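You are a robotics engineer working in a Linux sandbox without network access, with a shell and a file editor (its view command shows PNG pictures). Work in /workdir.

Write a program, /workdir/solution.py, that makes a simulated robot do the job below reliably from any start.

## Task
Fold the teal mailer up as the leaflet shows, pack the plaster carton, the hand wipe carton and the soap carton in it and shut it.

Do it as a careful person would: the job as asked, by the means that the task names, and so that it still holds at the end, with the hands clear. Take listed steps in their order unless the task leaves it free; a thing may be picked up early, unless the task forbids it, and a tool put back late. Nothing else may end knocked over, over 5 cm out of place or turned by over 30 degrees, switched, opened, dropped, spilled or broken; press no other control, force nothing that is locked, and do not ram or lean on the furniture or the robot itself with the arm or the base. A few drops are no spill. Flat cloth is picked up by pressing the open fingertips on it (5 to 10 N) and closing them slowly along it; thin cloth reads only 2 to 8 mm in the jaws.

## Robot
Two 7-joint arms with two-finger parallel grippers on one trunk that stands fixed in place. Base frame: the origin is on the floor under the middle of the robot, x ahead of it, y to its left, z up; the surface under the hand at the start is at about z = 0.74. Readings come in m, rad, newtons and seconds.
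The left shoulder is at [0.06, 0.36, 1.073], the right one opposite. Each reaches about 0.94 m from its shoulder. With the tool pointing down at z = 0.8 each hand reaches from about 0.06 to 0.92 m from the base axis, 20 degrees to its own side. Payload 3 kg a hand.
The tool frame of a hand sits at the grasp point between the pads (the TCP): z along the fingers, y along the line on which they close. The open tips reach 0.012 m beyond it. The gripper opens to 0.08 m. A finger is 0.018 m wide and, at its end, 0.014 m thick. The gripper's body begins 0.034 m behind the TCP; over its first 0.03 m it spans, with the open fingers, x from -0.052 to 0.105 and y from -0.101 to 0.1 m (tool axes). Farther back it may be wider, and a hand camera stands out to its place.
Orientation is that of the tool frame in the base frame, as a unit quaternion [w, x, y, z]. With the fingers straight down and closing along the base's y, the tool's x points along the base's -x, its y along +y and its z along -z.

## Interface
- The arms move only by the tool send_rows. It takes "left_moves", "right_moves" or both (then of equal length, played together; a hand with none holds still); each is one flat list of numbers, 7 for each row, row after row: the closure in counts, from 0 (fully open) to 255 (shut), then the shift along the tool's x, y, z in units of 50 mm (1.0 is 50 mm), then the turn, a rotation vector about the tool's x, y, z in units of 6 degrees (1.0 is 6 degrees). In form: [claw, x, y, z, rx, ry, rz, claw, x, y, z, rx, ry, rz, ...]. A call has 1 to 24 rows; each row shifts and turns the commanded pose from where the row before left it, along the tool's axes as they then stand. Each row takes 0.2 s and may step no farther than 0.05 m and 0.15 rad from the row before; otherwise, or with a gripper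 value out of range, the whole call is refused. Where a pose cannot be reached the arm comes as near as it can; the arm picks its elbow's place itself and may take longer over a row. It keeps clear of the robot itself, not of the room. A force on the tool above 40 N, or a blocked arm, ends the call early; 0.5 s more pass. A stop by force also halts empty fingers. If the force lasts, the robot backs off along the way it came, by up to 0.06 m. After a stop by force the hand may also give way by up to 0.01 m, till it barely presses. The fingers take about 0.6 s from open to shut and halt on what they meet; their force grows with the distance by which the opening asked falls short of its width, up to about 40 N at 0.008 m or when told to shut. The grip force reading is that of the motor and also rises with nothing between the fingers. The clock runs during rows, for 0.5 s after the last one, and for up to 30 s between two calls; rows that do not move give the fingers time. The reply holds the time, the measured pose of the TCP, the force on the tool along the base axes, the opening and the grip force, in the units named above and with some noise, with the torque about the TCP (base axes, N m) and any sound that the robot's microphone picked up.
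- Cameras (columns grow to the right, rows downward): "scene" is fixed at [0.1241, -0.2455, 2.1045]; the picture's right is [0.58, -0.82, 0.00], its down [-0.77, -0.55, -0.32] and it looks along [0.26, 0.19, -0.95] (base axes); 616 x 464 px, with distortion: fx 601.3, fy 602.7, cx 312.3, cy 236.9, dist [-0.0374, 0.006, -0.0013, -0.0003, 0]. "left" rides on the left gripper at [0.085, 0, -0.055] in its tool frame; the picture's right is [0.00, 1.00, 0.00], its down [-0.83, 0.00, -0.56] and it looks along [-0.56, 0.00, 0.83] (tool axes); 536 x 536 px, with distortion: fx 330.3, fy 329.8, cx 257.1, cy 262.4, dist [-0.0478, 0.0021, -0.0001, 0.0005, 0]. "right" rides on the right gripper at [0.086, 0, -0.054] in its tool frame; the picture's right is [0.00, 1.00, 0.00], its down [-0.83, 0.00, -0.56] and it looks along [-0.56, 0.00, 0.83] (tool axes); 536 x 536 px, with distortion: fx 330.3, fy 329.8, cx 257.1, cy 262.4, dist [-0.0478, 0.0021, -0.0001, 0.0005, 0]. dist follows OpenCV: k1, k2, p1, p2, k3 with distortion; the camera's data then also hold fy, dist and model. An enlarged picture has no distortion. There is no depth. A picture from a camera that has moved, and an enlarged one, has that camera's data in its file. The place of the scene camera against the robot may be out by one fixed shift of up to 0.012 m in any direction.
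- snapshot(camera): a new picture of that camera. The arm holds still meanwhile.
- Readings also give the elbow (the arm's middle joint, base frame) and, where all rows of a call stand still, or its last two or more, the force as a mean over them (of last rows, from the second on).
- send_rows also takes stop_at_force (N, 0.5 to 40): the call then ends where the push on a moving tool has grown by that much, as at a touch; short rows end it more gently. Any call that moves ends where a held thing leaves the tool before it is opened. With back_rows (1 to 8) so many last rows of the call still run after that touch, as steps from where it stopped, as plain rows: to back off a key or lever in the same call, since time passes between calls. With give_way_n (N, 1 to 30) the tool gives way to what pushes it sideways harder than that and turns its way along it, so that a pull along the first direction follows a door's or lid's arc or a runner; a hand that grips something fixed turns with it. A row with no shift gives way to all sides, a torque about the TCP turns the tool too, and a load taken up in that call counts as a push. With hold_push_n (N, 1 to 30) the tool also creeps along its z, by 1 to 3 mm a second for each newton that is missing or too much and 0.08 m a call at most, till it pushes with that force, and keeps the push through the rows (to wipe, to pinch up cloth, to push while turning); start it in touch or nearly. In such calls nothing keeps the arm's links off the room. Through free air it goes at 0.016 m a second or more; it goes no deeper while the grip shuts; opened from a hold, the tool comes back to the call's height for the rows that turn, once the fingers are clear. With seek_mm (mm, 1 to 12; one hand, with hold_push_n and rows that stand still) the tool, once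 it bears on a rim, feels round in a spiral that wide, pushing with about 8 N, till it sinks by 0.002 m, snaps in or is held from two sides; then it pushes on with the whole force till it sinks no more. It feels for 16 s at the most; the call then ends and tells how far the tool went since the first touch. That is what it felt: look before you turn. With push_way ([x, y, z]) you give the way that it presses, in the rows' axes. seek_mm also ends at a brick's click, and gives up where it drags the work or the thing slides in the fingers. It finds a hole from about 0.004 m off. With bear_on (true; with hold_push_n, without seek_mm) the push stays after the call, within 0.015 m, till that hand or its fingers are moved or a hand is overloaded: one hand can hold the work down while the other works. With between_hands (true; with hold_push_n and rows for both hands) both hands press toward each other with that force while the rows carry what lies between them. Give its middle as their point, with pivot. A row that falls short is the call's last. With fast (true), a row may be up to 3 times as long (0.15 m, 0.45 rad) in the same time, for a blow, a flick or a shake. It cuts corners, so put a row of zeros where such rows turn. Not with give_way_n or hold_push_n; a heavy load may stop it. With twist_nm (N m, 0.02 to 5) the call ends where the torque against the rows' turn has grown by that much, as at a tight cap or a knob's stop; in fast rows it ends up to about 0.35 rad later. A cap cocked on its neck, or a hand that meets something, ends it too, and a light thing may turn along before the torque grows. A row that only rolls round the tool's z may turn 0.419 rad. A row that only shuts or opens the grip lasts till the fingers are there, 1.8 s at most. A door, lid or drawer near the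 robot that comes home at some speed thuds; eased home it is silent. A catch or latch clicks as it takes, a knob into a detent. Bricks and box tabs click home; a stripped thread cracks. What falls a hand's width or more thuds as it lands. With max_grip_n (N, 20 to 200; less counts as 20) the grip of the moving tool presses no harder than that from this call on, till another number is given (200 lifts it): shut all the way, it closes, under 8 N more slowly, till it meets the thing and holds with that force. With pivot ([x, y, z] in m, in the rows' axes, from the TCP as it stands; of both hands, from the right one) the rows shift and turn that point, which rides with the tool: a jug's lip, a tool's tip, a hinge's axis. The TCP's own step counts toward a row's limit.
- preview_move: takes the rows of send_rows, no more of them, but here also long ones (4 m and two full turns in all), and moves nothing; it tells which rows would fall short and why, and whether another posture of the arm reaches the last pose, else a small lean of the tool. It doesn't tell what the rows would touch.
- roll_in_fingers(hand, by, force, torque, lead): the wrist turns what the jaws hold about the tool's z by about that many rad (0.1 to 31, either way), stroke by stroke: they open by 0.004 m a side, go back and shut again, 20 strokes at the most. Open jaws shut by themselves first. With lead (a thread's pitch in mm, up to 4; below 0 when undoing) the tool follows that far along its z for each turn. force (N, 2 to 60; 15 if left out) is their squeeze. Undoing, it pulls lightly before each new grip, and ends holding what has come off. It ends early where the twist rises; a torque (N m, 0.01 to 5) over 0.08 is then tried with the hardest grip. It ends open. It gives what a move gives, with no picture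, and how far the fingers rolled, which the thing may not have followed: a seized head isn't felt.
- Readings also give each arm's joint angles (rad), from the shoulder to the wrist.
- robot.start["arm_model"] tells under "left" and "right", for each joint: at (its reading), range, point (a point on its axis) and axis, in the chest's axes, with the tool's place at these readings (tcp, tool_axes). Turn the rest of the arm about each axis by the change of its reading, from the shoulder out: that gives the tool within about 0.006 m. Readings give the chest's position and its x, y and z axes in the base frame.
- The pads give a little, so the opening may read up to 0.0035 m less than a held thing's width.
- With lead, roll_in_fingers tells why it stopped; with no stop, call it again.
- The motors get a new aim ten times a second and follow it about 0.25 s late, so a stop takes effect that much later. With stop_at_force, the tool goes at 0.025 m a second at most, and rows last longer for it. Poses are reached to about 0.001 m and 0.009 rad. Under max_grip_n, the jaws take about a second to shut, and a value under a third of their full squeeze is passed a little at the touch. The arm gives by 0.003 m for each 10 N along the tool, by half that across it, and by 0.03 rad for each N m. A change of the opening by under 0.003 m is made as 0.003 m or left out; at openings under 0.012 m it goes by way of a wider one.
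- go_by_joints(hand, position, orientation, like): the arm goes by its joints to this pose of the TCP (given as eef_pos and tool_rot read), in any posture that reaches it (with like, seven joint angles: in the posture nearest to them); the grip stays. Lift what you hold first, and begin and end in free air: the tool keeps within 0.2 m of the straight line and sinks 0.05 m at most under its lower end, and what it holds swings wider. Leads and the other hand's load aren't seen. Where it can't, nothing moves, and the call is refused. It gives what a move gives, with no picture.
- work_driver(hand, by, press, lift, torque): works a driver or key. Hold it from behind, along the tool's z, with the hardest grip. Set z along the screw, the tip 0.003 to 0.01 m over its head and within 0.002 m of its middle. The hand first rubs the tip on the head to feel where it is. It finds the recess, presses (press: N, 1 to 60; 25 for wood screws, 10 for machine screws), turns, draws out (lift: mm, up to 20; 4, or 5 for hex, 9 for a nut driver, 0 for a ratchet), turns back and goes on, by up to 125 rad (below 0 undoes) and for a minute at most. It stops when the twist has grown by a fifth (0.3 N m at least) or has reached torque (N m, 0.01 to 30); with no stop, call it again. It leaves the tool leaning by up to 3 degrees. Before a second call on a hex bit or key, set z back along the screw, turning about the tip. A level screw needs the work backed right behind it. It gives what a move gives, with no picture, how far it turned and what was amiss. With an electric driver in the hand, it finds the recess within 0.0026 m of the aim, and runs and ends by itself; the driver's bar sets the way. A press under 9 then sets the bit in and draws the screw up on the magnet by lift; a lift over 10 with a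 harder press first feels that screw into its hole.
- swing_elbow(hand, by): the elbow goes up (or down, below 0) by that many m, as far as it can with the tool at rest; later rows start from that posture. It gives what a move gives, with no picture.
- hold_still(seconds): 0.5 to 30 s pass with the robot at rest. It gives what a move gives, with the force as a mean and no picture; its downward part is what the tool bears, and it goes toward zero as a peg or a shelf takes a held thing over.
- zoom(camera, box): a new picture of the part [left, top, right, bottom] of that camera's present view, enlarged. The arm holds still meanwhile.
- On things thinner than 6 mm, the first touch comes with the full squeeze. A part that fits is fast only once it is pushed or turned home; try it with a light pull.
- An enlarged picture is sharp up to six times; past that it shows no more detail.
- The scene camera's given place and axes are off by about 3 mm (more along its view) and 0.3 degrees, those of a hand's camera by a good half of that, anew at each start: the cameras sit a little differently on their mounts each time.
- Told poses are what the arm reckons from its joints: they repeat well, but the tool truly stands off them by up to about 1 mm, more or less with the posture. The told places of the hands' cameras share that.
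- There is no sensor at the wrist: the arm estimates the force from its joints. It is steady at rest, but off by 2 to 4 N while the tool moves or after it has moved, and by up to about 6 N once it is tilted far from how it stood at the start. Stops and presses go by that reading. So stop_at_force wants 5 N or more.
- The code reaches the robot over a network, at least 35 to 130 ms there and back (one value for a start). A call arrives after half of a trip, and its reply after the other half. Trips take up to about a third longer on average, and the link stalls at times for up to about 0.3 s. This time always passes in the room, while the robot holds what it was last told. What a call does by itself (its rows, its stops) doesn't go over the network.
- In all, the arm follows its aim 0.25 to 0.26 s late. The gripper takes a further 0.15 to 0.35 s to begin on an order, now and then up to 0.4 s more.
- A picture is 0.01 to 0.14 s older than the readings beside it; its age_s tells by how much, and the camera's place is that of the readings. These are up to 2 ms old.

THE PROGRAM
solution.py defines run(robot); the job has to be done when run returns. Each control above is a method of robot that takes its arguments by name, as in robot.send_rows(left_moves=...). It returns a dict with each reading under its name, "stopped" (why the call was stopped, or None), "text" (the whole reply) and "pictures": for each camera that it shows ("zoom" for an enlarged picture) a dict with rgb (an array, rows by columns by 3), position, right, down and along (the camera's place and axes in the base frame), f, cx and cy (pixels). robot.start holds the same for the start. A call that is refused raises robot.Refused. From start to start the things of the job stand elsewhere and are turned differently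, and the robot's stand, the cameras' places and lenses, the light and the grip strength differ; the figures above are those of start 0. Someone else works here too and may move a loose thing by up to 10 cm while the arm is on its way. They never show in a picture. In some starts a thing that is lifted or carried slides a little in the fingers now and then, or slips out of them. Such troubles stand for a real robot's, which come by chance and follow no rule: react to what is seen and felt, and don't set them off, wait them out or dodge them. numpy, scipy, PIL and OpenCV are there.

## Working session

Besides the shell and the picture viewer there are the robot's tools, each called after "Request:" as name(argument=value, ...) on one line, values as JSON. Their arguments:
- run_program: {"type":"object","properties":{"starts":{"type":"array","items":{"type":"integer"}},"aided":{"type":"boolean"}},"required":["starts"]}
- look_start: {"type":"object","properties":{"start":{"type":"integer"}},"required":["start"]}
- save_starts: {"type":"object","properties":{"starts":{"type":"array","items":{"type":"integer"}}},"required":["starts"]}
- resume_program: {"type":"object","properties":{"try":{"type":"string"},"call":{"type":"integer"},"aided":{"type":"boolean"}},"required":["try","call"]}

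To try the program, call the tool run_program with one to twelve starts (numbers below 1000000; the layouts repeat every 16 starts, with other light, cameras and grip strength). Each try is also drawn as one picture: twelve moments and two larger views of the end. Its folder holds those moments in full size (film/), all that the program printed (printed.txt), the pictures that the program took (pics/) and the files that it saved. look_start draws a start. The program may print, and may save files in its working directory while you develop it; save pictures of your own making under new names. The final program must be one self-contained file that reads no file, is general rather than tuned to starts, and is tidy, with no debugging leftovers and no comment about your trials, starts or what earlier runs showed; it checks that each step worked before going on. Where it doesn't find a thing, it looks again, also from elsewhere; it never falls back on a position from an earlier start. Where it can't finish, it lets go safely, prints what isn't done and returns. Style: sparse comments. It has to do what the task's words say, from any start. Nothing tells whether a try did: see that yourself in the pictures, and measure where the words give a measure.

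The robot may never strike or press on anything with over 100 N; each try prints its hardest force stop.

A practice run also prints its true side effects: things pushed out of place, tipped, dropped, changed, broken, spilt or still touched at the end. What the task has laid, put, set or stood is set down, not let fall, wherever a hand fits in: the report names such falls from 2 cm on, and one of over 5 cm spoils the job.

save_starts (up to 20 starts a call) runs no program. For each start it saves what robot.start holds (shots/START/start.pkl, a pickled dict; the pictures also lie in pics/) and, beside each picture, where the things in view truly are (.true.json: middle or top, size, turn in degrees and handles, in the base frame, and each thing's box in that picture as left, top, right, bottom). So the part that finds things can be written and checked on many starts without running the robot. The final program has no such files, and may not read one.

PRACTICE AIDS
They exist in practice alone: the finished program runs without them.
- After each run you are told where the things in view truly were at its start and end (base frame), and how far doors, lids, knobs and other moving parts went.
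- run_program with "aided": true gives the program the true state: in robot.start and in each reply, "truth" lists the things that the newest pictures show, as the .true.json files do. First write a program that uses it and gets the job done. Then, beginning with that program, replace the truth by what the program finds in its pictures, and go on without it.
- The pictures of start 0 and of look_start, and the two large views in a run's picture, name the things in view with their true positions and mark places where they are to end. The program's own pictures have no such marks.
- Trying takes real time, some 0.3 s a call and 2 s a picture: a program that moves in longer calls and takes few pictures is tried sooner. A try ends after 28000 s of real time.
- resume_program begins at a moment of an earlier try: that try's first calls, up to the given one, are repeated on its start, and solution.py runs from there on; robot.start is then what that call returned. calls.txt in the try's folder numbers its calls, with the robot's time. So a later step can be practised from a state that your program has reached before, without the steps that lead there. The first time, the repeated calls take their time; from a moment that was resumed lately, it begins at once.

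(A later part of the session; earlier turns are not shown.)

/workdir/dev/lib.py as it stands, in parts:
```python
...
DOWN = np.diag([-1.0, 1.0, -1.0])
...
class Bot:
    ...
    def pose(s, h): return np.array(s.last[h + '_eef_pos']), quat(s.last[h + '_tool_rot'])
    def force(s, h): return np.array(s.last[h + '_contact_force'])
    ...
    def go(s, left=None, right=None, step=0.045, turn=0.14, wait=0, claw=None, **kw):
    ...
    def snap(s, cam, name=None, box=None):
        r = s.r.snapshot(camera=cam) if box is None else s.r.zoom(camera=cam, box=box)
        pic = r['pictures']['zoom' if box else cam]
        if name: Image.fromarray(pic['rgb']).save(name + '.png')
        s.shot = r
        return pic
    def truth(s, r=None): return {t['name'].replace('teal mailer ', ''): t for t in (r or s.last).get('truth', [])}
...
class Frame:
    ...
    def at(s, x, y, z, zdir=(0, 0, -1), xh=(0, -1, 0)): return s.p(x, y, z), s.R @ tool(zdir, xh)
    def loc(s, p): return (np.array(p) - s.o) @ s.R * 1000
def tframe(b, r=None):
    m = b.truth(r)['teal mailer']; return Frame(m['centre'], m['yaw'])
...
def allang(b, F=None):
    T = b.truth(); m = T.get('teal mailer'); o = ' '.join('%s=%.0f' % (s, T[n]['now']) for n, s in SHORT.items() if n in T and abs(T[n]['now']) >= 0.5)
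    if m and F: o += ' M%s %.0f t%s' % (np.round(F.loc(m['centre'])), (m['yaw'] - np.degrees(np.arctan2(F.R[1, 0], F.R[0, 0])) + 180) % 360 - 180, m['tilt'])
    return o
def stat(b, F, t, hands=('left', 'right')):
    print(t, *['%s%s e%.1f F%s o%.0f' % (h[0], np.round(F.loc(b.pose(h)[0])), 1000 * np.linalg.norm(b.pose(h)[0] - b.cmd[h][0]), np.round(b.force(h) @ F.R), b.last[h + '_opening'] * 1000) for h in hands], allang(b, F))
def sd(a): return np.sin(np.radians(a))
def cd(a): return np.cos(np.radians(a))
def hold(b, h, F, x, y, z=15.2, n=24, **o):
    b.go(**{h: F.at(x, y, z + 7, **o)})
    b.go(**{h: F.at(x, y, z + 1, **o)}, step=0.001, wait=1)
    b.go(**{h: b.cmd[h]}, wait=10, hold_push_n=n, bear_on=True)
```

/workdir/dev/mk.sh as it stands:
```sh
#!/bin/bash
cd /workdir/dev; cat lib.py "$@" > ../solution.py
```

Request:
run_program(starts=[13], aided=true)

```text
start 13: the program ran to its end; ended at 26 s after 18 calls; force stops 0; side effects: refill box is still touched; picture: runs/019_start13/film.png
truly, at the start (base frame, m): teal mailer middle [0.502, -0.188, 0.741], turned -4.0 degrees; plaster carton middle [0.44, -0.409, 0.748], turned 51.0 degrees; teal mailer inside top [0.502, -0.184, 0.743], turned -4.0 degrees; hand wipe carton middle [0.551, -0.38, 0.748], turned -34.0 degrees; soap carton middle [0.475, 0.255, 0.748], turned -96.0 degrees; teal mailer front wall middle [0.496, -0.276, 0.741], turned to 0.0 degrees (shut 90.0, open 0.0); teal mailer tuck flap middle [0.519, 0.068, 0.741], turned to -0.0 degrees (shut 90.0, open 0.0); teal mailer left front ear middle [0.373, -0.267, 0.741], turned to -0.0 degrees (shut 90.0, open 0.0); teal mailer lid middle [0.513, -0.014, 0.741], turned to -0.0 degrees (shut 90.0, open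 0.0); teal mailer left lid wing middle [0.403, -0.006, 0.741], turned to 0.0 degrees (shut 90.0, open 0.0); teal mailer right front ear middle [0.619, -0.283, 0.741], turned to -0.0 degrees (shut 90.0, open 0.0); teal mailer back wall middle [0.508, -0.1, 0.741], turned to -0.0 degrees (shut 90.0, open 0.0); teal mailer right lid wing middle [0.624, -0.02, 0.741], turned to 0.0 degrees (shut 90.0, open 0.0); teal mailer left back ear middle [0.384, -0.094, 0.741], turned to 0.0 degrees (shut 90.0, open 0.0); teal mailer left outer wall middle [0.372, -0.18, 0.741], turned to -0.0 degrees (shut 90.0, open 0.0); teal mailer left wall top middle [0.34, -0.178, 0.741], turned to -0.0 degrees (shut 90.0, open 0.0)
truly, at the end (base frame, m): teal mailer middle [0.503, -0.188, 0.741], turned -4.0 degrees; teal mailer inside top [0.503, -0.184, 0.743], turned -4.0 degrees; soap carton middle [0.475, 0.255, 0.748], turned -96.0 degrees; teal mailer front wall middle [0.497, -0.275, 0.742], turned to 0.1 degrees (shut 90.0, open 0.0); teal mailer back wall middle [0.508, -0.1, 0.742], turned to 0.6 degrees (shut 90.0, open 0.0); teal mailer right outer wall middle [0.632, -0.196, 0.742], turned to 0.0 degrees (shut 90.0, open 0.0); teal mailer left outer wall middle [0.373, -0.179, 0.742], turned to 0.0 degrees (shut 90.0, open 0.0); teal mailer right front ear middle [0.62, -0.282, 0.742], turned to 0.0 degrees (shut 90.0, open 0.0); teal mailer left front ear middle [0.374, -0.266, 0.742], turned to 0.0 degrees (shut 90.0, open 0.0); teal mailer tuck flap middle [0.519, 0.069, 0.742], turned to 1.0 degrees (shut 90.0, open 0.0); teal mailer right wall top middle [0.665, -0.198, 0.742], turned to -0.0 degrees (shut 90.0, open 0.0); teal mailer left wall top middle [0.341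, -0.177, 0.742], turned to -0.0 degrees (shut 90.0, open 0.0); teal mailer right back ear middle [0.632, -0.109, 0.742], turned to 0.0 degrees (shut 90.0, open 0.0); teal mailer left back ear middle [0.385, -0.093, 0.742], turned to 0.0 degrees (shut 90.0, open 0.0); teal mailer right inner wall middle [0.696, -0.2, 0.742], turned to -0.0 degrees (shut 90.0, open 0.0); teal mailer left inner wall middle [0.309, -0.175, 0.742], turned to -0.0 degrees (shut 90.0, open 0.0)
truly, parts that move: teal mailer front wall turns from 90 (shut) to 0 (open) degrees: 0 at the start, 0 to 0.1 on the way, 0.1 at the end; teal mailer tuck flap turns from 90 (shut) to 0 (open) degrees: -0 at the start, -0 to 3.8 on the way, 1 at the end; teal mailer left front ear turns from 90 (shut) to 0 (open) degrees: -0 at the start, -0 to -0 on the way, 0 at the end; teal mailer lid turns from 90 (shut) to 0 (open) degrees: -0 at the start, -0.9 to 11.5 on the way, -0.8 at the end; teal mailer left lid wing turns from 90 (shut) to 0 (open) degrees: 0 at the start, 0 to 0 on the way, 0 at the end; teal mailer right front ear turns from 90 (shut) to 0 (open) degrees: -0 at the start, -0 to -0 on the way, 0 at the end; teal mailer back wall turns from 90 (shut) to 0 (open) degrees: -0 at the start, -0 to 10.4 on the way, 0.6 at the end; teal mailer right lid wing turns from 90 (shut) to 0 (open) degrees: 0 at the start, 0 to 0 on the way, 0 at the end
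0 l[  0. 293.  13.] e2.5 F[-3.  7.  2.] o0  M[0. 0. 1.] 0 t0
3 l[ -0. 292.  24.] e2.4 F[ 1.  7. -0.] o0 B=2 Lid=2 M[0. 0. 1.] 0 t0
6 l[  0. 291.  36.] e2.5 F[ 0.  7. -1.] o0 B=3 Lid=4 M[0. 0. 1.] 0 t0
10 l[  0. 289.  52.] e2.3 F[-2.  6.  0.] o0 B=5 Lid=6 T=1 M[0. 0. 1.] 0 t0
15 l[  0. 284.  71.] e2.1 F[-0.  6. -1.] o0 B=7 Lid=9 T=3 M[0. 0. 1.] 0 t0
20 l[  0. 278.  90.] e1.7 F[-1.  5.  0.] o0 B=10 Lid=12 T=4 M[0. 0. 1.] 0 t0
25 l[ -1. 269. 107.] e0.7 F[-2.  1.  1.] o0 B=1 Lid=-1 T=1 M[0. 0. 1.] 0 t0
30 l[ -1. 260. 124.] e0.6 F[-1.  0.  0.] o0 B=1 Lid=-1 T=1 M[0. 0. 1.] 0 t0
40 l[ -0. 238. 156.] e0.3 F[-1.  1.  1.] o0 B=1 Lid=-1 T=1 M[1. 0. 1.] 0 t0
50 l[ -1. 210. 183.] e0.7 F[-0.  1. -0.] o0 B=1 Lid=-1 M[1. 0. 1.] 0 t0
off l[ -0. 329. 150.] e1.1 F[-0. -2.  2.] o0 B=1 T=1 M[1. 0. 1.] 0 t0
```

```bash
cd /workdir; cat > dev/e10.py <<'E'
def rows_to(b, h, way):
    p, R = b.cmd[h]; rows = []
    for q, Q in way:
        rows += [255, *(R.T @ (q - p) / 0.05), *(Rot.from_matrix(R.T @ Q).as_rotvec() / np.radians(6))]; p, R = q, Q
    return [float(v) for v in rows]
def run(robot):
    b = Bot(robot)
    first = True
    for psi in (90, 60, 45, 30, 0):
        F = Frame((0.52, -0.05), psi - 90); out = []
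        for d in (100, 130, 160, 200, 260):
            for lean in (0, 20):
                L = F.at(0, d / 2, 30, zdir=(0, -sd(lean), -cd(lean)), xh=(0, 1, 0)); R = F.at(0, -d / 2, 30, zdir=(0, sd(lean), -cd(lean)), xh=(0, -1, 0))
                up = lambda P: (P[0] + [0, 0, 0.1], P[1])
                r = robot.preview_move(left_moves=rows_to(b, 'left', [up(L), L]), right_moves=rows_to(b, 'right', [up(R), R]))
                if first: print(r); first = False
                if psi in (90, 0) and d in (100, 260): print(psi, d, lean, r['text'][:400].replace('\n', ' | '))
E
dev/mk.sh e10.py
```

```text
(no output)
```

Request:
run_program(starts=[13], aided=true)

```text
start 13: the program ran to its end; ended at 3 s after 50 calls; force stops 0; side effects: none; picture: runs/020_start13/film.png
truly, at the start (base frame, m): teal mailer middle [0.502, -0.188, 0.741], turned -4.0 degrees; plaster carton middle [0.44, -0.409, 0.748], turned 51.0 degrees; teal mailer inside top [0.502, -0.184, 0.743], turned -4.0 degrees; hand wipe carton middle [0.551, -0.38, 0.748], turned -34.0 degrees; soap carton middle [0.475, 0.255, 0.748], turned -96.0 degrees; teal mailer front wall middle [0.496, -0.276, 0.741], turned to 0.0 degrees (shut 90.0, open 0.0); teal mailer tuck flap middle [0.519, 0.068, 0.741], turned to -0.0 degrees (shut 90.0, open 0.0); teal mailer left front ear middle [0.373, -0.267, 0.741], turned to -0.0 degrees (shut 90.0, open 0.0); teal mailer lid middle [0.513, -0.014, 0.741], turned to -0.0 degrees (shut 90.0, open 0.0); teal mailer left lid wing middle [0.403, -0.006, 0.741], turned to 0.0 degrees (shut 90.0, open 0.0); teal mailer right front ear middle [0.619, -0.283, 0.741], turned to -0.0 degrees (shut 90.0, open 0.0); teal mailer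 back wall middle [0.508, -0.1, 0.741], turned to -0.0 degrees (shut 90.0, open 0.0); teal mailer right lid wing middle [0.624, -0.02, 0.741], turned to 0.0 degrees (shut 90.0, open 0.0); teal mailer left back ear middle [0.384, -0.094, 0.741], turned to 0.0 degrees (shut 90.0, open 0.0); teal mailer left outer wall middle [0.372, -0.18, 0.741], turned to -0.0 degrees (shut 90.0, open 0.0); teal mailer left wall top middle [0.34, -0.178, 0.741], turned to -0.0 degrees (shut 90.0, open 0.0)
truly, at the end (base frame, m): teal mailer middle [0.502, -0.188, 0.741], turned -4.0 degrees; plaster carton middle [0.44, -0.409, 0.748], turned 51.0 degrees; teal mailer inside top [0.502, -0.184, 0.743], turned -4.0 degrees; hand wipe carton middle [0.551, -0.38, 0.748], turned -34.0 degrees; soap carton middle [0.475, 0.255, 0.748], turned -96.0 degrees; teal mailer front wall middle [0.496, -0.276, 0.741], turned to 0.0 degrees (shut 90.0, open 0.0); teal mailer tuck flap middle [0.519, 0.068, 0.741], turned to -0.0 degrees (shut 90.0, open 0.0); teal mailer left front ear middle [0.373, -0.267, 0.741], turned to -0.0 degrees (shut 90.0, open 0.0); teal mailer lid middle [0.513, -0.014, 0.741], turned to -0.0 degrees (shut 90.0, open 0.0); teal mailer left lid wing middle [0.403, -0.006, 0.741], turned to 0.0 degrees (shut 90.0, open 0.0); teal mailer right front ear middle [0.619, -0.283, 0.741], turned to -0.0 degrees (shut 90.0, open 0.0); teal mailer back wall middle [0.508, -0.1, 0.741], turned to -0.0 degrees (shut 90.0, open 0.0); teal mailer right lid wing middle [0.624, -0.02, 0.741], turned to 0.0 degrees (shut 90.0, open 0.0); teal mailer left back ear middle [0.384, -0.094, 0.741], turned to 0.0 degrees (shut 90.0, open 0.0); teal mailer left outer wall middle [0.372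, -0.18, 0.741], turned to -0.0 degrees (shut 90.0, open 0.0); teal mailer left wall top middle [0.34, -0.178, 0.741], turned to -0.0 degrees (shut 90.0, open 0.0)
truly, parts that move: teal mailer front wall turns from 90 (shut) to 0 (open) degrees: 0 at the start, 0 to 0 on the way, 0 at the end; teal mailer tuck flap turns from 90 (shut) to 0 (open) degrees: -0 at the start, -0 to -0 on the way, -0 at the end; teal mailer left front ear turns from 90 (shut) to 0 (open) degrees: -0 at the start, -0 to -0 on the way, -0 at the end; teal mailer lid turns from 90 (shut) to 0 (open) degrees: -0 at the start, -0 to -0 on the way, -0 at the end; teal mailer left lid wing turns from 90 (shut) to 0 (open) degrees: 0 at the start, 0 to 0 on the way, 0 at the end; teal mailer right front ear turns from 90 (shut) to 0 (open) degrees: -0 at the start, -0 to -0 on the way, -0 at the end; teal mailer back wall turns from 90 (shut) to 0 (open) degrees: -0 at the start, -0 to -0 on the way, -0 at the end; teal mailer right lid wing turns from 90 (shut) to 0 (open) degrees: 0 at the start, 0 to 0 on the way, 0 at the end
vot': [0.517, 0.043, 0.741], 'now': -0.0, 'shut_open': [90.0, 0.0]}, {'name': 'teal mailer left front ear', 'centre': [0.373, -0.267, 0.741], 'handles': [[0.352, -0.261, 0.741]], 'moves': 'turns', 'axis': [0.07, 1.0, 0.0], 'pivot': [0.399, -0.27, 0.741], 'now': -0.0, 'shut_open': [90.0, 0.0]}, {'name': 'teal mailer lid', 'centre': [0.513, -0.014, 0.741], 'moves': 'turns', 'axis': [1.0, -0.07, 0.0], 'pivot': [0.509, -0.071, 0.741], 'now': -0.0, 'shut_open': [90.0, 0.0]}, {'name': 'teal mailer left lid wing', 'centre': [0.403, -0.006, 0.741], 'handles': [[0.384, 0.008, 0.741]], 'moves': 'turns', 'axis': [0.07, 1.0, 0.0], 'pivot': [0.424, -0.01, 0.741], 'now': 0.0, 'shut_open':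 [90.0, 0.0]}, {'name': 'teal mailer right front ear', 'centre': [0.619, -0.283, 0.741], 'handles': [[0.641, -0.28, 0.741]], 'moves': 'turns', 'axis': [-0.07, -1.0, 0.0], 'pivot': [0.593, -0.283, 0.741], 'now': -0.0, 'shut_open': [90.0, 0.0]}, {'name': 'teal mailer back wall', 'centre': [0.508, -0.1, 0.741], 'moves': 'turns', 'axis': [1.0, -0.07, 0.0], 'pivot': [0.506, -0.129, 0.741], 'now': -0.0, 'shut_open': [90.0, 0.0]}, {'name': 'teal mailer right lid wing', 'centre': [0.624, -0.02, 0.741], 'handles': [[0.644, -0.009, 0.741]], 'moves': 'turns', 'axis': [-0.07, -1.0, 0.0], 'pivot': [0.602, -0.022, 0.741], 'now': 0.0, 'shut_open': [90.0, 0.0]}, {'name': 'teal mailer left back ear', 'centre': [0.384, -0.094, 0.741], 'handles': [[0.363, -0.096, 0.741]], 'moves': 'turns', 'axis': [0.07, 1.0, 0.0], 'pivot': [0.41, -0.093, 0.741], 'now': 0.0, 'shut_open': [90.0, 0.0]}, {'name': 'teal mailer left outer wall', 'centre': [0.372, -0.18, 0.741], 'moves': 'turns', 'axis': [0.07, 1.0, 0.0], 'pivot': [0.401, -0.182, 0.741], 'now': -0.0, 'shut_open': [90.0, 0.0]}, {'name': 'teal mailer left wall top', 'centre': [0.34, -0.178, 0.741], 'moves': 'turns', 'axis': [0.07, 1.0, 0.0], 'pivot': [0.343, -0.178, 0.741], 'now': -0.0, 'shut_open': [90.0, 0.0]}], 'pictures': {}}
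90 100 0 every row is in reach
90 100 20 every row is in reach
90 260 0 every row is in reach
90 260 20 every row is in reach
0 100 0 left hand would fall short: row 1 (row 1: the arm would meet the other arm; short by 0.017 m and 0.262 rad; another posture of the arm reaches the last pose) | right hand would fall short: row 1 (row 1: the arm would meet the other arm; short by 0.027 m and 0.0 rad; another posture of the arm reaches the last pose)
0 100 20 every row is in reach
0 260 0 every row is in reach
0 260 20 every row is in reach
```

```bash
cd /workdir; cat > dev/e10.py <<'E'
def rows_to(b, h, way):
    p, R = b.cmd[h]; rows = []
    for q, Q in way:
        rows += [255, *(R.T @ (q - p) / 0.05), *(Rot.from_matrix(R.T @ Q).as_rotvec() / np.radians(6))]; p, R = q, Q
    return [float(v) for v in rows]
def run(robot):
    b = Bot(robot)
    b.go(left=(np.array([0.45, 0.4, 1.0]), DOWN), right=(np.array([0.45, -0.45, 1.0]), DOWN), claw=255)
    F = Frame((0.52, -0.05), 0)
    L = F.at(0, 0, 130, xh=(0, 1, 0)); R = F.at(0, 0, 130, xh=(0, -1, 0))
    print('same', robot.preview_move(left_moves=rows_to(b, 'left', [L]), right_moves=rows_to(b, 'right', [R]))['text'])
    for psi in (90, 60, 45, 30, 0):
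        F = Frame((0.52, -0.05), psi - 90)
        for ll in (0, 20):
            L = F.at(0, 60, 130, zdir=(0, -sd(ll), -cd(ll)), xh=(0, 1, 0))
            b.go(left=L, wait=1); out = []
            for lr in (0, 20):
                best = None
                for d in range(300, 40, -20):
                    R0 = F.at(0, 60 - 300, 130, zdir=(0, sd(lr), -cd(lr)), xh=(0, -1, 0)) if psi > 40 else F.at(200, 60 - d, 130, zdir=(0, sd(lr), -cd(lr)), xh=(0, -1, 0))
                    R = F.at(0, 60 - d, 130, zdir=(0, sd(lr), -cd(lr)), xh=(0, -1, 0))
                    t = robot.preview_move(right_moves=rows_to(b, 'right', [R0, R]))['text']
                    out.append('.' if 'every row' in t else 'X' if 'other arm' in t else '?')
                out.append(' ')
            print(psi, ll, ''.join(out), 'e%.1f' % (1000 * np.linalg.norm(b.pose('left')[0] - L[0])), np.round(b.last['left_joint angles'], 2))
E
dev/mk.sh e10.py
```

```text
(no output)
```

Request:
run_program(starts=[13])

```text
start 13: the program ran to its end; ended at 35 s after 272 calls; force stops 0; side effects: none; picture: runs/021_start13/film.png
truly, at the start (base frame, m): teal mailer middle [0.502, -0.188, 0.741], turned -4.0 degrees; plaster carton middle [0.44, -0.409, 0.748], turned 51.0 degrees; teal mailer inside top [0.502, -0.184, 0.743], turned -4.0 degrees; hand wipe carton middle [0.551, -0.38, 0.748], turned -34.0 degrees; soap carton middle [0.475, 0.255, 0.748], turned -96.0 degrees; teal mailer front wall middle [0.496, -0.276, 0.741], turned to 0.0 degrees (shut 90.0, open 0.0); teal mailer tuck flap middle [0.519, 0.068, 0.741], turned to -0.0 degrees (shut 90.0, open 0.0); teal mailer left front ear middle [0.373, -0.267, 0.741], turned to -0.0 degrees (shut 90.0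, open 0.0); teal mailer lid middle [0.513, -0.014, 0.741], turned to -0.0 degrees (shut 90.0, open 0.0); teal mailer left lid wing middle [0.403, -0.006, 0.741], turned to 0.0 degrees (shut 90.0, open 0.0); teal mailer right front ear middle [0.619, -0.283, 0.741], turned to -0.0 degrees (shut 90.0, open 0.0); teal mailer back wall middle [0.508, -0.1, 0.741], turned to -0.0 degrees (shut 90.0, open 0.0); teal mailer right lid wing middle [0.624, -0.02, 0.741], turned to 0.0 degrees (shut 90.0, open 0.0); teal mailer left back ear middle [0.384, -0.094, 0.741], turned to 0.0 degrees (shut 90.0, open 0.0); teal mailer left outer wall middle [0.372, -0.18, 0.741], turned to -0.0 degrees (shut 90.0, open 0.0); teal mailer left wall top middle [0.34, -0.178, 0.741], turned to -0.0 degrees (shut 90.0, open 0.0)
truly, at the end (base frame, m): teal mailer middle [0.502, -0.188, 0.741], turned -4.0 degrees; plaster carton middle [0.44, -0.409, 0.748], turned 51.0 degrees; teal mailer inside top [0.502, -0.184, 0.743], turned -4.0 degrees; hand wipe carton middle [0.551, -0.38, 0.748], turned -34.0 degrees; soap carton middle [0.475, 0.255, 0.748], turned -96.0 degrees; teal mailer right lid wing middle [0.624, -0.02, 0.741], turned to 0.0 degrees (shut 90.0, open 0.0); teal mailer lid middle [0.513, -0.014, 0.741], turned to -0.0 degrees (shut 90.0, open 0.0); teal mailer right back ear middle [0.631, -0.11, 0.741], turned to 0.0 degrees (shut 90.0, open 0.0); teal mailer back wall middle [0.508, -0.1, 0.741], turned to -0.0 degrees (shut 90.0, open 0.0); teal mailer tuck flap middle [0.519, 0.068, 0.741], turned to -0.0 degrees (shut 90.0, open 0.0); teal mailer right outer wall middle [0.632, -0.197, 0.741], turned to -0.0 degrees (shut 90.0, open 0.0); teal mailer right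 wall top middle [0.664, -0.199, 0.741], turned to 0.0 degrees (shut 90.0, open 0.0); teal mailer left lid wing middle [0.403, -0.006, 0.741], turned to 0.0 degrees (shut 90.0, open 0.0); teal mailer right inner wall middle [0.696, -0.201, 0.741], turned to 0.0 degrees (shut 90.0, open 0.0); teal mailer left back ear middle [0.384, -0.094, 0.741], turned to 0.0 degrees (shut 90.0, open 0.0); teal mailer right front ear middle [0.619, -0.283, 0.741], turned to -0.0 degrees (shut 90.0, open 0.0)
truly, parts that move: teal mailer front wall turns from 90 (shut) to 0 (open) degrees: 0 at the start, 0 to 0 on the way, 0 at the end; teal mailer tuck flap turns from 90 (shut) to 0 (open) degrees: -0 at the start, -0 to -0 on the way, -0 at the end; teal mailer left front ear turns from 90 (shut) to 0 (open) degrees: -0 at the start, -0 to -0 on the way, -0 at the end; teal mailer lid turns from 90 (shut) to 0 (open) degrees: -0 at the start, -0 to -0 on the way, -0 at the end; teal mailer left lid wing turns from 90 (shut) to 0 (open) degrees: 0 at the start, 0 to 0 on the way, 0 at the end; teal mailer right front ear turns from 90 (shut) to 0 (open) degrees: -0 at the start, -0 to -0 on the way, -0 at the end; teal mailer back wall turns from 90 (shut) to 0 (open) degrees: -0 at the start, -0 to -0 on the way, -0 at the end; teal mailer right lid wing turns from 90 (shut) to 0 (open) degrees: 0 at the start, 0 to 0 on the way, 0 at the end
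same every row is in reach
90 0 ...........XX .............  e1.0 [ 0.65  0.38 -0.    2.12  0.    0.64 -0.92]
90 20 ............. .............  e1.6 [ 0.36  0.36  0.27  2.24  0.5   0.4  -1.41]
60 0 ...........XX .............  e1.2 [ 0.54  0.45  0.09  2.01 -0.07  0.68 -1.42]
60 20 ...........XX .............  e1.0 [ 0.27  0.48  0.31  2.01  0.33  0.69 -1.8 ]
45 0 ........XXXXX ............X  e1.2 [ 0.49  0.49  0.14  1.94 -0.11  0.72 -1.66]
45 20 ..........XXX .............  e1.1 [ 0.28  0.55  0.3   1.87  0.25  0.84 -1.99]
30 0 .......XXXXXX ..........XXX  e1.1 [ 0.48  0.53  0.18  1.87 -0.13  0.75 -1.9 ]
30 20 .........XXXX .............  e0.9 [ 0.29  0.63  0.32  1.73  0.14  0.98 -2.14]
0 0 ?....XXXXXXXX ????....XXXXX  e1.1 [ 0.42  0.61  0.28  1.76 -0.22  0.8  -2.34]
0 20 ?.......XXXXX ????........X  e1.7 [ 0.34  0.78  0.36  1.45 -0.05  1.23 -2.48]
```

```bash
cd /workdir
cat > dev/e11.py <<'E'
def run(robot):
    b = Bot(robot); F = tframe(b); lam = 35
    def st(t): stat(b, F, t, ['right'])
    def at(x, z, G=F):
        zd = np.array([sd(lam), 0, -cd(lam)]); xd = np.array([cd(lam), 0, sd(lam)])
        return G.at(*(np.array([x, 0, z]) - 12 * zd + 9 * xd), zdir=zd, xh=xd)
    b.go(left=(np.array([0.4, 0.4, 1.05]), DOWN))
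    b.go(right=at(-95, 120), claw=99, wait=3); b.snap('right', 'a')
    for x in (-80, -95):
        b.go(right=at(x, 8)); b.go(right=at(x, 4), step=0.001, wait=1); st('above')
        for z in (3, 2, 1, 0):
            b.go(right=at(x, z), step=0.001, wait=1); st(z)
        if x == -80: b.go(right=at(x, 8))
    b.go(right=at(-95, 1), step=0.001, wait=1, claw=140); st('closed')
    c = F.o[:2]; y0 = np.degrees(np.arctan2(F.R[1, 0], F.R[0, 0]))
    b.go(right=[at(-95, 1, Frame(c + [0, 0.005 * k], y0)) for k in range(1, 13)]); st('shift')
    b.go(right=[at(-95, 1, Frame(c + [0, 0.06], y0 - 2 * k)) for k in range(1, 21)]); st('turn')
    b.go(right=(b.cmd['right'][0] + [0, 0, 0.1], b.cmd['right'][1])); st('up')
E
dev/mk.sh e11.py
```

```text
(no output)
```

Request:
run_program(starts=[13], aided=true)

```text
start 13: the program ran to its end; ended at 33 s after 21 calls; force stops 0; side effects: none; picture: runs/022_start13/film.png
truly, at the start (base frame, m): teal mailer middle [0.502, -0.188, 0.741], turned -4.0 degrees; plaster carton middle [0.44, -0.409, 0.748], turned 51.0 degrees; teal mailer inside top [0.502, -0.184, 0.743], turned -4.0 degrees; hand wipe carton middle [0.551, -0.38, 0.748], turned -34.0 degrees; soap carton middle [0.475, 0.255, 0.748], turned -96.0 degrees; teal mailer front wall middle [0.496, -0.276, 0.741], turned to 0.0 degrees (shut 90.0, open 0.0); teal mailer tuck flap middle [0.519, 0.068, 0.741], turned to -0.0 degrees (shut 90.0, open 0.0); teal mailer left front ear middle [0.373, -0.267, 0.741], turned to -0.0 degrees (shut 90.0, open 0.0); teal mailer lid middle [0.513, -0.014, 0.741], turned to -0.0 degrees (shut 90.0, open 0.0); teal mailer left lid wing middle [0.403, -0.006, 0.741], turned to 0.0 degrees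 (shut 90.0, open 0.0); teal mailer right front ear middle [0.619, -0.283, 0.741], turned to -0.0 degrees (shut 90.0, open 0.0); teal mailer back wall middle [0.508, -0.1, 0.741], turned to -0.0 degrees (shut 90.0, open 0.0); teal mailer right lid wing middle [0.624, -0.02, 0.741], turned to 0.0 degrees (shut 90.0, open 0.0); teal mailer left back ear middle [0.384, -0.094, 0.741], turned to 0.0 degrees (shut 90.0, open 0.0); teal mailer left outer wall middle [0.372, -0.18, 0.741], turned to -0.0 degrees (shut 90.0, open 0.0); teal mailer left wall top middle [0.34, -0.178, 0.741], turned to -0.0 degrees (shut 90.0, open 0.0)
truly, at the end (base frame, m): teal mailer middle [0.504, -0.12, 0.741], turned -38.0 degrees; plaster carton middle [0.44, -0.409, 0.748], turned 51.0 degrees; teal mailer inside top [0.507, -0.117, 0.743], turned -38.0 degrees; hand wipe carton middle [0.551, -0.38, 0.748], turned -34.0 degrees; soap carton middle [0.475, 0.255, 0.748], turned -96.0 degrees; teal mailer left outer wall middle [0.402, -0.04, 0.742], turned to 0.0 degrees (shut 90.0, open 0.0); teal mailer left wall top middle [0.376, -0.02, 0.742], turned to -0.0 degrees (shut 90.0, open 0.0); teal mailer left back ear middle [0.46, 0.024, 0.742], turned to 0.0 degrees (shut 90.0, open 0.0); teal mailer left front ear middle [0.353, -0.112, 0.742], turned to 0.0 degrees (shut 90.0, open 0.0); teal mailer left inner wall middle [0.351, 0.0, 0.742], turned to -0.0 degrees (shut 90.0, open 0.0); teal mailer back wall middle [0.559, -0.051, 0.741], turned to 0.0 degrees (shut 90.0, open 0.0); teal mailer front wall middle [0.45, -0.189, 0.742], turned to 0.0 degrees (shut 90.0, open 0.0); teal mailer left lid wing middle [0.525, 0.086, 0.742], turned to 0.0 degrees (shut 90.0, open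 0.0); teal mailer lid middle [0.612, 0.017, 0.741], turned to -0.0 degrees (shut 90.0, open 0.0); teal mailer right outer wall middle [0.606, -0.2, 0.742], turned to 0.0 degrees (shut 90.0, open 0.0); teal mailer right back ear middle [0.655, -0.128, 0.742], turned to 0.1 degrees (shut 90.0, open 0.0)
truly, parts that move: teal mailer front wall turns from 90 (shut) to 0 (open) degrees: 0 at the start, 0 to 0 on the way, 0 at the end; teal mailer tuck flap turns from 90 (shut) to 0 (open) degrees: -0 at the start, -0 to -0 on the way, -0 at the end; teal mailer left front ear turns from 90 (shut) to 0 (open) degrees: -0 at the start, -0 to -0 on the way, 0 at the end; teal mailer lid turns from 90 (shut) to 0 (open) degrees: -0 at the start, -0 to -0 on the way, -0 at the end; teal mailer left lid wing turns from 90 (shut) to 0 (open) degrees: 0 at the start, 0 to 0 on the way, 0 at the end; teal mailer right front ear turns from 90 (shut) to 0 (open) degrees: -0 at the start, -0 to 0.1 on the way, 0.1 at the end; teal mailer back wall turns from 90 (shut) to 0 (open) degrees: -0 at the start, -0 to -0 on the way, 0 at the end; teal mailer right lid wing turns from 90 (shut) to 0 (open) degrees: 0 at the start, 0 to 0 on the way, 0 at the end
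above r[-80.   0.  19.] e0.4 F[ 2. -2. -3.] o49  M[0. 0. 1.] 0 t0
3 r[-80.   0.  18.] e0.3 F[ 1. -2. -2.] o49  M[0. 0. 1.] 0 t0
2 r[-80.   0.  18.] e1.1 F[ 2. -2.  0.] o49  M[0. 0. 1.] 0 t0
1 r[-80.   0.  18.] e2.0 F[ 1. -3.  4.] o49  M[0. 0. 1.] 0 t0
0 r[-80.   0.  18.] e3.0 F[ 1. -3.  6.] o49  M[0. 0. 1.] 0 t0
above r[-95.  -0.  19.] e0.4 F[ 2. -2. -3.] o49  M[0. 0. 2.] 0 t0
3 r[-95.  -0.  18.] e0.6 F[ 2. -2. -3.] o49  M[0. 0. 2.] 0 t0
2 r[-95.  -0.  17.] e0.3 F[ 2. -2. -2.] o49  M[0. 0. 2.] 0 t0
1 r[-95.  -0.  16.] e0.5 F[ 2. -2. -2.] o49  M[0. 0. 2.] 0 t0
0 r[-95.  -0.  16.] e1.0 F[ 2. -2. -1.] o49  M[0. 0. 1.] 0 t0
closed r[-95.  -0.  16.] e0.6 F[ 1. -2. -2.] o37  M[0. 0. 1.] 0 t0
shift r[-100.   60.   16.] e0.9 F[ 2. -1. -3.] o37  M[-5. 60.  2.] 0 t0
STOPPED stopped in row 20 (right hand): the held thing left the tool; the commanded pose is now the measured one
turn r[-79. 121.  18.] e0.0 F[ 2. -2. -1.] o36  M[-3. 68.  1.] -34 t0
up r[-79. 121. 118.] e0.7 F[ 2. -1. -3.] o36  M[-3. 68.  1.] -34 t0
```

```bash
cd /workdir
cat > dev/ops.py <<'E'
def yaw_of(F): return np.degrees(np.arctan2(F.R[1, 0], F.R[0, 0]))
def retruth(b):
    b.snap('scene'); T = b.truth(b.shot); m = T['teal mailer']; yaw = m['yaw']
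    P = np.array([T[n]['pivot'][:2] for n in T if 'pivot' in T[n] and n.endswith(('outer wall',))])
    return Frame(m['centre'], yaw)
def op_hook(b, F, goal, gyaw, h='right'):
    lam = 40
    def at(x, z, G=F):
        zd = np.array([sd(lam), 0, -cd(lam)]); xd = np.array([cd(lam), 0, sd(lam)])
        return G.at(*(np.array([x, 0, z]) - 12 * zd + 9 * xd), zdir=zd, xh=xd)
    b.go(**{h: at(95, 120)}, claw=99, wait=3)
    b.go(**{h: at(95, 8)}); b.go(**{h: at(95, 0.5)}, step=0.001, wait=1); stat(b, F, 'in', [h])
    way = [float(v) for v in b.cmd[h][1].T @ [0, 0, -1]]
    b.go(**{h: b.cmd[h]}, wait=4, hold_push_n=6, push_way=way); stat(b, F, 'pressed', [h])
    z = F.loc(b.cmd[h][0])[2] - F.loc(at(95, 0)[0])[2]
    c = F.o[:2]; y0 = yaw_of(F); n = 24
    b.go(**{h: [at(95, z, Frame(c + (np.array(goal) - c) * k / n, y0 + (gyaw - y0) * k / n)) for k in range(1, n + 1)]}, hold_push_n=6, push_way=way)
    G = Frame(goal, gyaw); stat(b, G, 'moved', [h])
    b.go(**{h: (b.cmd[h][0] + [0, 0, 0.1], b.cmd[h][1])})
def op_front(b, F):
    X = 28
    H = dict(zdir=(0, -0.36, -1), xh=(0, 1, 0)); P = dict(xh=(0, -1, 0))
    b.go(left=F.at(0, 25, 120, **H), right=F.at(X, -140, 120, **P), claw=255)
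    hold(b, 'left', F, 0, 25, z=17.5, **H); b.snap('scene')
    def st(t): stat(b, F, t)
    def arc(a, r=53): return F.at(X, -59 - 9 - r * cd(a), 12.8 + r * sd(a), **P)
    b.go(right=F.at(X, -133, 15, **P))
    for top in (45, 60):
        b.go(right=[F.at(X, -129, 12.8, **P), arc(0)], step=0.001); st(0)
        b.go(right=[arc(a) for a in np.linspace(0, top, 11)[1:]]); st(top)
        if top == 45: b.go(right=[F.at(X, -135, 52, **P), F.at(X, -133, 15, **P)], step=0.02); st('off')
    def pu(a, r=45):
        l = np.clip(a - 70, 0, 30)
        z = np.array([0, sd(l), -cd(l)]); f = np.array([0, cd(l), sd(l)])
        c = np.array([X, -59 - r * cd(a) - 1.5 * sd(a), 1.5 + r * sd(a) - 1.5 * cd(a)])
        return F.at(*(c - 12 * z - 9 * f), zdir=z, **P)
    b.go(right=[pu(t) for t in range(70, 136, 5)], wait=2); st(135)
    robot = b.r; robot.hold_still(seconds=25); b.go(right=b.cmd['right']); st('held')
    b.go(right=[pu(t) for t in range(130, 69, -10)] + [F.at(X, -125, 45, **P)], step=0.02, wait=2); st('off')
E
cat > dev/e12.py <<'E'
def run(robot):
    b = Bot(robot); F = tframe(b)
    b.go(left=(np.array([0.4, 0.4, 1.05]), DOWN))
    op_hook(b, F, (0.50, -0.06), -40)
    F = retruth(b); print(F.o, yaw_of(F))
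    op_front(b, F)
E
dev/mk.sh ops.py e12.py
```

```text
(no output)
```

Request:
run_program(starts=[13], aided=true)

```text
start 13: the program ran to its end; ended at 76 s after 24 calls; force stops 1, the hardest at 40 N; side effects: refill box is still touched; picture: runs/023_start13/film.png
truly, at the start (base frame, m): teal mailer middle [0.502, -0.188, 0.741], turned -4.0 degrees; plaster carton middle [0.44, -0.409, 0.748], turned 51.0 degrees; teal mailer inside top [0.502, -0.184, 0.743], turned -4.0 degrees; hand wipe carton middle [0.551, -0.38, 0.748], turned -34.0 degrees; soap carton middle [0.475, 0.255, 0.748], turned -96.0 degrees; teal mailer front wall middle [0.496, -0.276, 0.741], turned to 0.0 degrees (shut 90.0, open 0.0); teal mailer tuck flap middle [0.519, 0.068, 0.741], turned to -0.0 degrees (shut 90.0, open 0.0); teal mailer left front ear middle [0.373, -0.267, 0.741], turned to -0.0 degrees (shut 90.0, open 0.0); teal mailer lid middle [0.513, -0.014, 0.741], turned to -0.0 degrees (shut 90.0, open 0.0); teal mailer left lid wing middle [0.403, -0.006, 0.741], turned to 0.0 degrees (shut 90.0, open 0.0); teal mailer right front ear middle [0.619, -0.283, 0.741], turned to -0.0 degrees (shut 90.0, open 0.0); teal mailer back wall middle [0.508, -0.1, 0.741], turned to -0.0 degrees (shut 90.0, open 0.0); teal mailer right lid wing middle [0.624, -0.02, 0.741], turned to 0.0 degrees (shut 90.0, open 0.0); teal mailer left back ear middle [0.384, -0.094, 0.741], turned to 0.0 degrees (shut 90.0, open 0.0); teal mailer left outer wall middle [0.372, -0.18, 0.741], turned to -0.0 degrees (shut 90.0, open 0.0); teal mailer left wall top middle [0.34, -0.178, 0.741], turned to -0.0 degrees (shut 90.0, open 0.0)
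truly, at the end (base frame, m): teal mailer middle [0.493, -0.103, 0.741], turned -22.0 degrees; teal mailer inside top [0.495, -0.099, 0.743], turned -22.0 degrees; hand wipe carton middle [0.551, -0.38, 0.748], turned -34.0 degrees; soap carton middle [0.475, 0.255, 0.748], turned -96.0 degrees; teal mailer front wall middle [0.46, -0.184, 0.742], turned to 0.5 degrees (shut 90.0, open 0.0); teal mailer back wall middle [0.527, -0.021, 0.741], turned to 0.0 degrees (shut 90.0, open 0.0); teal mailer right front ear middle [0.575, -0.23, 0.742], turned to 0.0 degrees (shut 90.0, open 0.0); teal mailer left outer wall middle [0.373, -0.053, 0.742], turned to 0.0 degrees (shut 90.0, open 0.0); teal mailer right outer wall middle [0.614, -0.152, 0.742], turned to 0.1 degrees (shut 90.0, open 0.0); teal mailer left back ear middle [0.412, 0.024, 0.742], turned to 0.0 degrees (shut 90.0, open 0.0); teal mailer right back ear middle [0.641, -0.069, 0.742], turned to 0.0 degrees (shut 90.0, open 0.0); teal mailer lid middle [0.56, 0.059, 0.741], turned to -0.0 degrees (shut 90.0, open 0.0); teal mailer left front ear middle [0.346, -0.136, 0.742], turned to -0.0 degrees (shut 90.0, open 0.0); teal mailer left wall top middle [0.343, -0.041, 0.742], turned to -0.0 degrees (shut 90.0, open 0.0); teal mailer right wall top middle [0.644, -0.164, 0.742], turned to -0.0 degrees (shut 90.0, open 0.0); teal mailer left lid wing middle [0.457, 0.102, 0.742], turned to 0.0 degrees (shut 90.0, open 0.0)
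truly, parts that move: teal mailer front wall turns from 90 (shut) to 0 (open) degrees: 0 at the start, 0 to 1.2 on the way, 0.5 at the end; teal mailer tuck flap turns from 90 (shut) to 0 (open) degrees: -0 at the start, -0 to -0 on the way, -0 at the end; teal mailer left front ear turns from 90 (shut) to 0 (open) degrees: -0 at the start, -0 to -0 on the way, -0 at the end; teal mailer lid turns from 90 (shut) to 0 (open) degrees: -0 at the start, -0 to -0 on the way, -0 at the end; teal mailer left lid wing turns from 90 (shut) to 0 (open) degrees: 0 at the start, 0 to 0 on the way, 0 at the end; teal mailer right front ear turns from 90 (shut) to 0 (open) degrees: -0 at the start, -0 to -0 on the way, 0 at the end; teal mailer back wall turns from 90 (shut) to 0 (open) degrees: -0 at the start, -0 to 0.1 on the way, 0 at the end; teal mailer right lid wing turns from 90 (shut) to 0 (open) degrees: 0 at the start, 0 to 0 on the way, 0 at the end
in r[94. -1. 17.] e1.4 F[ 1. -3.  2.] o49  M[0. 0. 1.] 0 t0
pressed r[95. -1. 17.] e0.0 F[ 0. -4.  4.] o49  M[0. 0. 1.] 0 t0
moved r[95.  0. 18.] e0.0 F[ 5. -3.  7.] o49  M[ 21. -42.   1.] 17 t0
[ 0.488 -0.106  0.74 ] -23.000000000000004
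0 l[ 2. 23. 17.] e0.2 F[-3.  5. 22.] o0 r[  26. -127.   12.] e6.7 F[ -2. -21.  11.] o0  M[ 3. -2.  1.] 0 t0
STOPPED stopped in row 3 (left hand): the force on the tool passed its limit at 40 N (the readings are from after the stop); the commanded pose is now the measured one
45 l[ 2. 23. 18.] e0.5 F[ 0. -1.  2.] o3 r[  26. -127.   12.] e0.0 F[-0.  0. -2.] o0 F=1 M[3. 0. 1.] 0 t0
off l[ 2. 23. 18.] e0.5 F[ 1. -0.  2.] o0 r[  29. -133.   15.] e0.9 F[-2. -1. -1.] o0 F=1 M[3. 0. 1.] 0 t0
0 l[ 2. 23. 18.] e0.5 F[ 1. -0.  2.] o0 r[  28. -121.   13.] e0.5 F[-1. -1. -1.] o0  M[2. 5. 1.] 1 t0
60 l[ 2. 23. 18.] e0.5 F[ 1. -1.  3.] o0 r[ 28. -94.  59.] e0.3 F[-0. -1. -2.] o0 F=0 M[3. 6. 1.] 1 t0
135 l[ 2. 23. 18.] e0.5 F[1. 0. 2.] o0 r[ 29. -42.  41.] e1.0 F[ 0. -1. -2.] o0 F=0 M[3. 5. 1.] 1 t0
held l[ 2. 23. 18.] e0.5 F[1. 0. 2.] o0 r[ 29. -42.  41.] e1.0 F[ 0. -1. -2.] o0 F=0 M[3. 5. 1.] 1 t0
off l[ 2. 23. 18.] e0.7 F[-0. -0.  4.] o0 r[  29. -125.   46.] e0.9 F[-1.  0. -2.] o0 F=0 M[3. 5. 1.] 1 t0
```

```bash
cd /workdir; cat > dev/e13.py <<'E'
def run(robot):
    b = Bot(robot); h = 'right'
    b.go(left=(np.array([0.4, 0.4, 1.05]), DOWN))
    for lam, lift, dyaw, dy, n in ((45, 0.0, -30, 0.05, 24), (45, 0.4, 30, -0.02, 24), (40, 0.4, -30, 0.05, 48), (40, -0.7, 30, -0.02, 24)):
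        F = retruth(b)
        def at(x, z, G=F):
            zd = np.array([sd(lam), 0, -cd(lam)]); xd = np.array([cd(lam), 0, sd(lam)])
            return G.at(*(np.array([x, 0, z]) - 12 * zd + 9 * xd), zdir=zd, xh=xd)
        def zz(): return F.loc(b.pose(h)[0])[2] - F.loc(at(95, 0)[0])[2]
        b.go(**{h: at(95, 80)}, claw=99, wait=1)
        b.go(**{h: at(95, 6)}); b.go(**{h: at(95, -0.5)}, step=0.001, wait=1); o = 'in %.2f' % zz()
        for x in (96.5, 93.5, 95):
            b.go(**{h: at(x, -0.5)}, step=0.001, wait=1); o += ' %.2f' % zz()
        z = zz() + lift; print(lam, lift, o)
        b.go(**{h: at(95, z)}, step=0.001)
        c = F.o[:2]; y0 = yaw_of(F)
        for part in range(3):
            Gs = [Frame(c + np.array([0, dy]) * k / n, y0 + dyaw * k / n) for k in range(part * n // 3 + 1, (part + 1) * n // 3 + 1)]
            b.go(**{h: [at(95, z, G) for G in Gs]}); print('   z %.2f' % zz(), np.round(b.force(h)), allang(b, Gs[-1]))
        b.go(**{h: (b.cmd[h][0] + [0, 0, 0.08], b.cmd[h][1])})
E
dev/mk.sh ops.py e13.py
```

```text
(no output)
```

Request:
run_program(starts=[13], aided=true)

```text
start 13: the program ran to its end; ended at 78 s after 49 calls; force stops 0; side effects: none; picture: runs/024_start13/film.png
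truly, at the start (base frame, m): teal mailer middle [0.502, -0.188, 0.741], turned -4.0 degrees; plaster carton middle [0.44, -0.409, 0.748], turned 51.0 degrees; teal mailer inside top [0.502, -0.184, 0.743], turned -4.0 degrees; hand wipe carton middle [0.551, -0.38, 0.748], turned -34.0 degrees; soap carton middle [0.475, 0.255, 0.748], turned -96.0 degrees; teal mailer front wall middle [0.496, -0.276, 0.741], turned to 0.0 degrees (shut 90.0, open 0.0); teal mailer tuck flap middle [0.519, 0.068, 0.741], turned to -0.0 degrees (shut 90.0, open 0.0); teal mailer left front ear middle [0.373, -0.267, 0.741], turned to -0.0 degrees (shut 90.0, open 0.0); teal mailer lid middle [0.513, -0.014, 0.741], turned to -0.0 degrees (shut 90.0, open 0.0); teal mailer left lid wing middle [0.403, -0.006, 0.741], turned to 0.0 degrees (shut 90.0, open 0.0); teal mailer right front ear middle [0.619, -0.283, 0.741], turned to -0.0 degrees (shut 90.0, open 0.0); teal mailer back wall middle [0.508, -0.1, 0.741], turned to -0.0 degrees (shut 90.0, open 0.0); teal mailer right lid wing middle [0.624, -0.02, 0.741], turned to 0.0 degrees (shut 90.0, open 0.0); teal mailer left back ear middle [0.384, -0.094, 0.741], turned to 0.0 degrees (shut 90.0, open 0.0); teal mailer left outer wall middle [0.372, -0.18, 0.741], turned to -0.0 degrees (shut 90.0, open 0.0); teal mailer left wall top middle [0.34, -0.178, 0.741], turned to -0.0 degrees (shut 90.0, open 0.0)
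truly, at the end (base frame, m): teal mailer middle [0.496, -0.139, 0.742], turned -4.0 degrees; plaster carton middle [0.44, -0.409, 0.748], turned 51.0 degrees; teal mailer inside top [0.496, -0.135, 0.743], turned -4.0 degrees; hand wipe carton middle [0.551, -0.38, 0.748], turned -34.0 degrees; soap carton middle [0.475, 0.255, 0.748], turned -96.0 degrees; teal mailer right outer wall middle [0.625, -0.148, 0.742], turned to 0.0 degrees (shut 90.0, open 0.0); teal mailer right wall top middle [0.657, -0.151, 0.742], turned to -0.0 degrees (shut 90.0, open 0.0); teal mailer right back ear middle [0.625, -0.061, 0.742], turned to 0.1 degrees (shut 90.0, open 0.0); teal mailer right front ear middle [0.613, -0.234, 0.742], turned to 0.1 degrees (shut 90.0, open 0.0); teal mailer right inner wall middle [0.689, -0.153, 0.742], turned to -0.0 degrees (shut 90.0, open 0.0); teal mailer back wall middle [0.502, -0.051, 0.741], turned to 0.0 degrees (shut 90.0, open 0.0); teal mailer front wall middle [0.489, -0.227, 0.742], turned to 0.0 degrees (shut 90.0, open 0.0); teal mailer right lid wing middle [0.618, 0.028, 0.742], turned to 0.0 degrees (shut 90.0, open 0.0); teal mailer lid middle [0.508, 0.035, 0.742], turned to 0.0 degrees (shut 90.0, open 0.0); teal mailer left outer wall middle [0.366, -0.13, 0.742], turned to 0.0 degrees (shut 90.0, open 0.0); teal mailer left back ear middle [0.378, -0.044, 0.742], turned to 0.0 degrees (shut 90.0, open 0.0)
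truly, parts that move: teal mailer front wall turns from 90 (shut) to 0 (open) degrees: 0 at the start, 0 to 0 on the way, 0 at the end; teal mailer tuck flap turns from 90 (shut) to 0 (open) degrees: -0 at the start, -0 to -0 on the way, -0 at the end; teal mailer left front ear turns from 90 (shut) to 0 (open) degrees: -0 at the start, -0 to -0 on the way, 0 at the end; teal mailer lid turns from 90 (shut) to 0 (open) degrees: -0 at the start, -0 to -0 on the way, 0 at the end; teal mailer left lid wing turns from 90 (shut) to 0 (open) degrees: 0 at the start, 0 to 0 on the way, 0 at the end; teal mailer right front ear turns from 90 (shut) to 0 (open) degrees: -0 at the start, -0 to 0.1 on the way, 0.1 at the end; teal mailer back wall turns from 90 (shut) to 0 (open) degrees: -0 at the start, -0 to -0 on the way, 0 at the end; teal mailer right lid wing turns from 90 (shut) to 0 (open) degrees: 0 at the start, 0 to 0 on the way, 0 at the end
45 0.0 in 1.75 1.65 0.75 0.65
   z 2.15 [ 2. -2.  2.]  M[ 1. -5.  1.] 3 t0
   z 2.45 [ 2. -4.  5.]  M[ 2. -7.  1.] 4 t0
   z 2.35 [ 4. -3.  6.]  M[ 3. -6.  1.] 4 t0
45 0.4 in 1.05 1.05 0.35 0.35
   z 2.45 [-1. -5.  6.]  M[1. 4. 1.] -4 t0
   z 2.45 [ 0. -5.  5.]  M[1. 2. 1.] -5 t0
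   z 2.25 [ 3. -5.  6.]  M[1. 1. 1.] -4 t0
40 0.4 in 0.42 0.82 0.52 0.42
   z 1.72 [ 3. -2.  5.]  M[ 1. -5.  1.] 3 t0
   z 2.42 [ 4. -3.  4.]  M[ 2. -6.  1.] 4 t0
   z 2.32 [ 4. -2.  4.]  M[ 2. -6.  1.] 4 t0
40 -0.7 in 0.52 0.72 0.52 0.42
   z 1.62 [-1. -5. 10.]  M[0. 3. 1.] -4 t0
   z 2.22 [ 1. -4.  9.]  M[0. 3. 1.] -4 t0
   z 2.32 [ 1. -5.  8.]  M[1. 1. 1.] -4 t0
```

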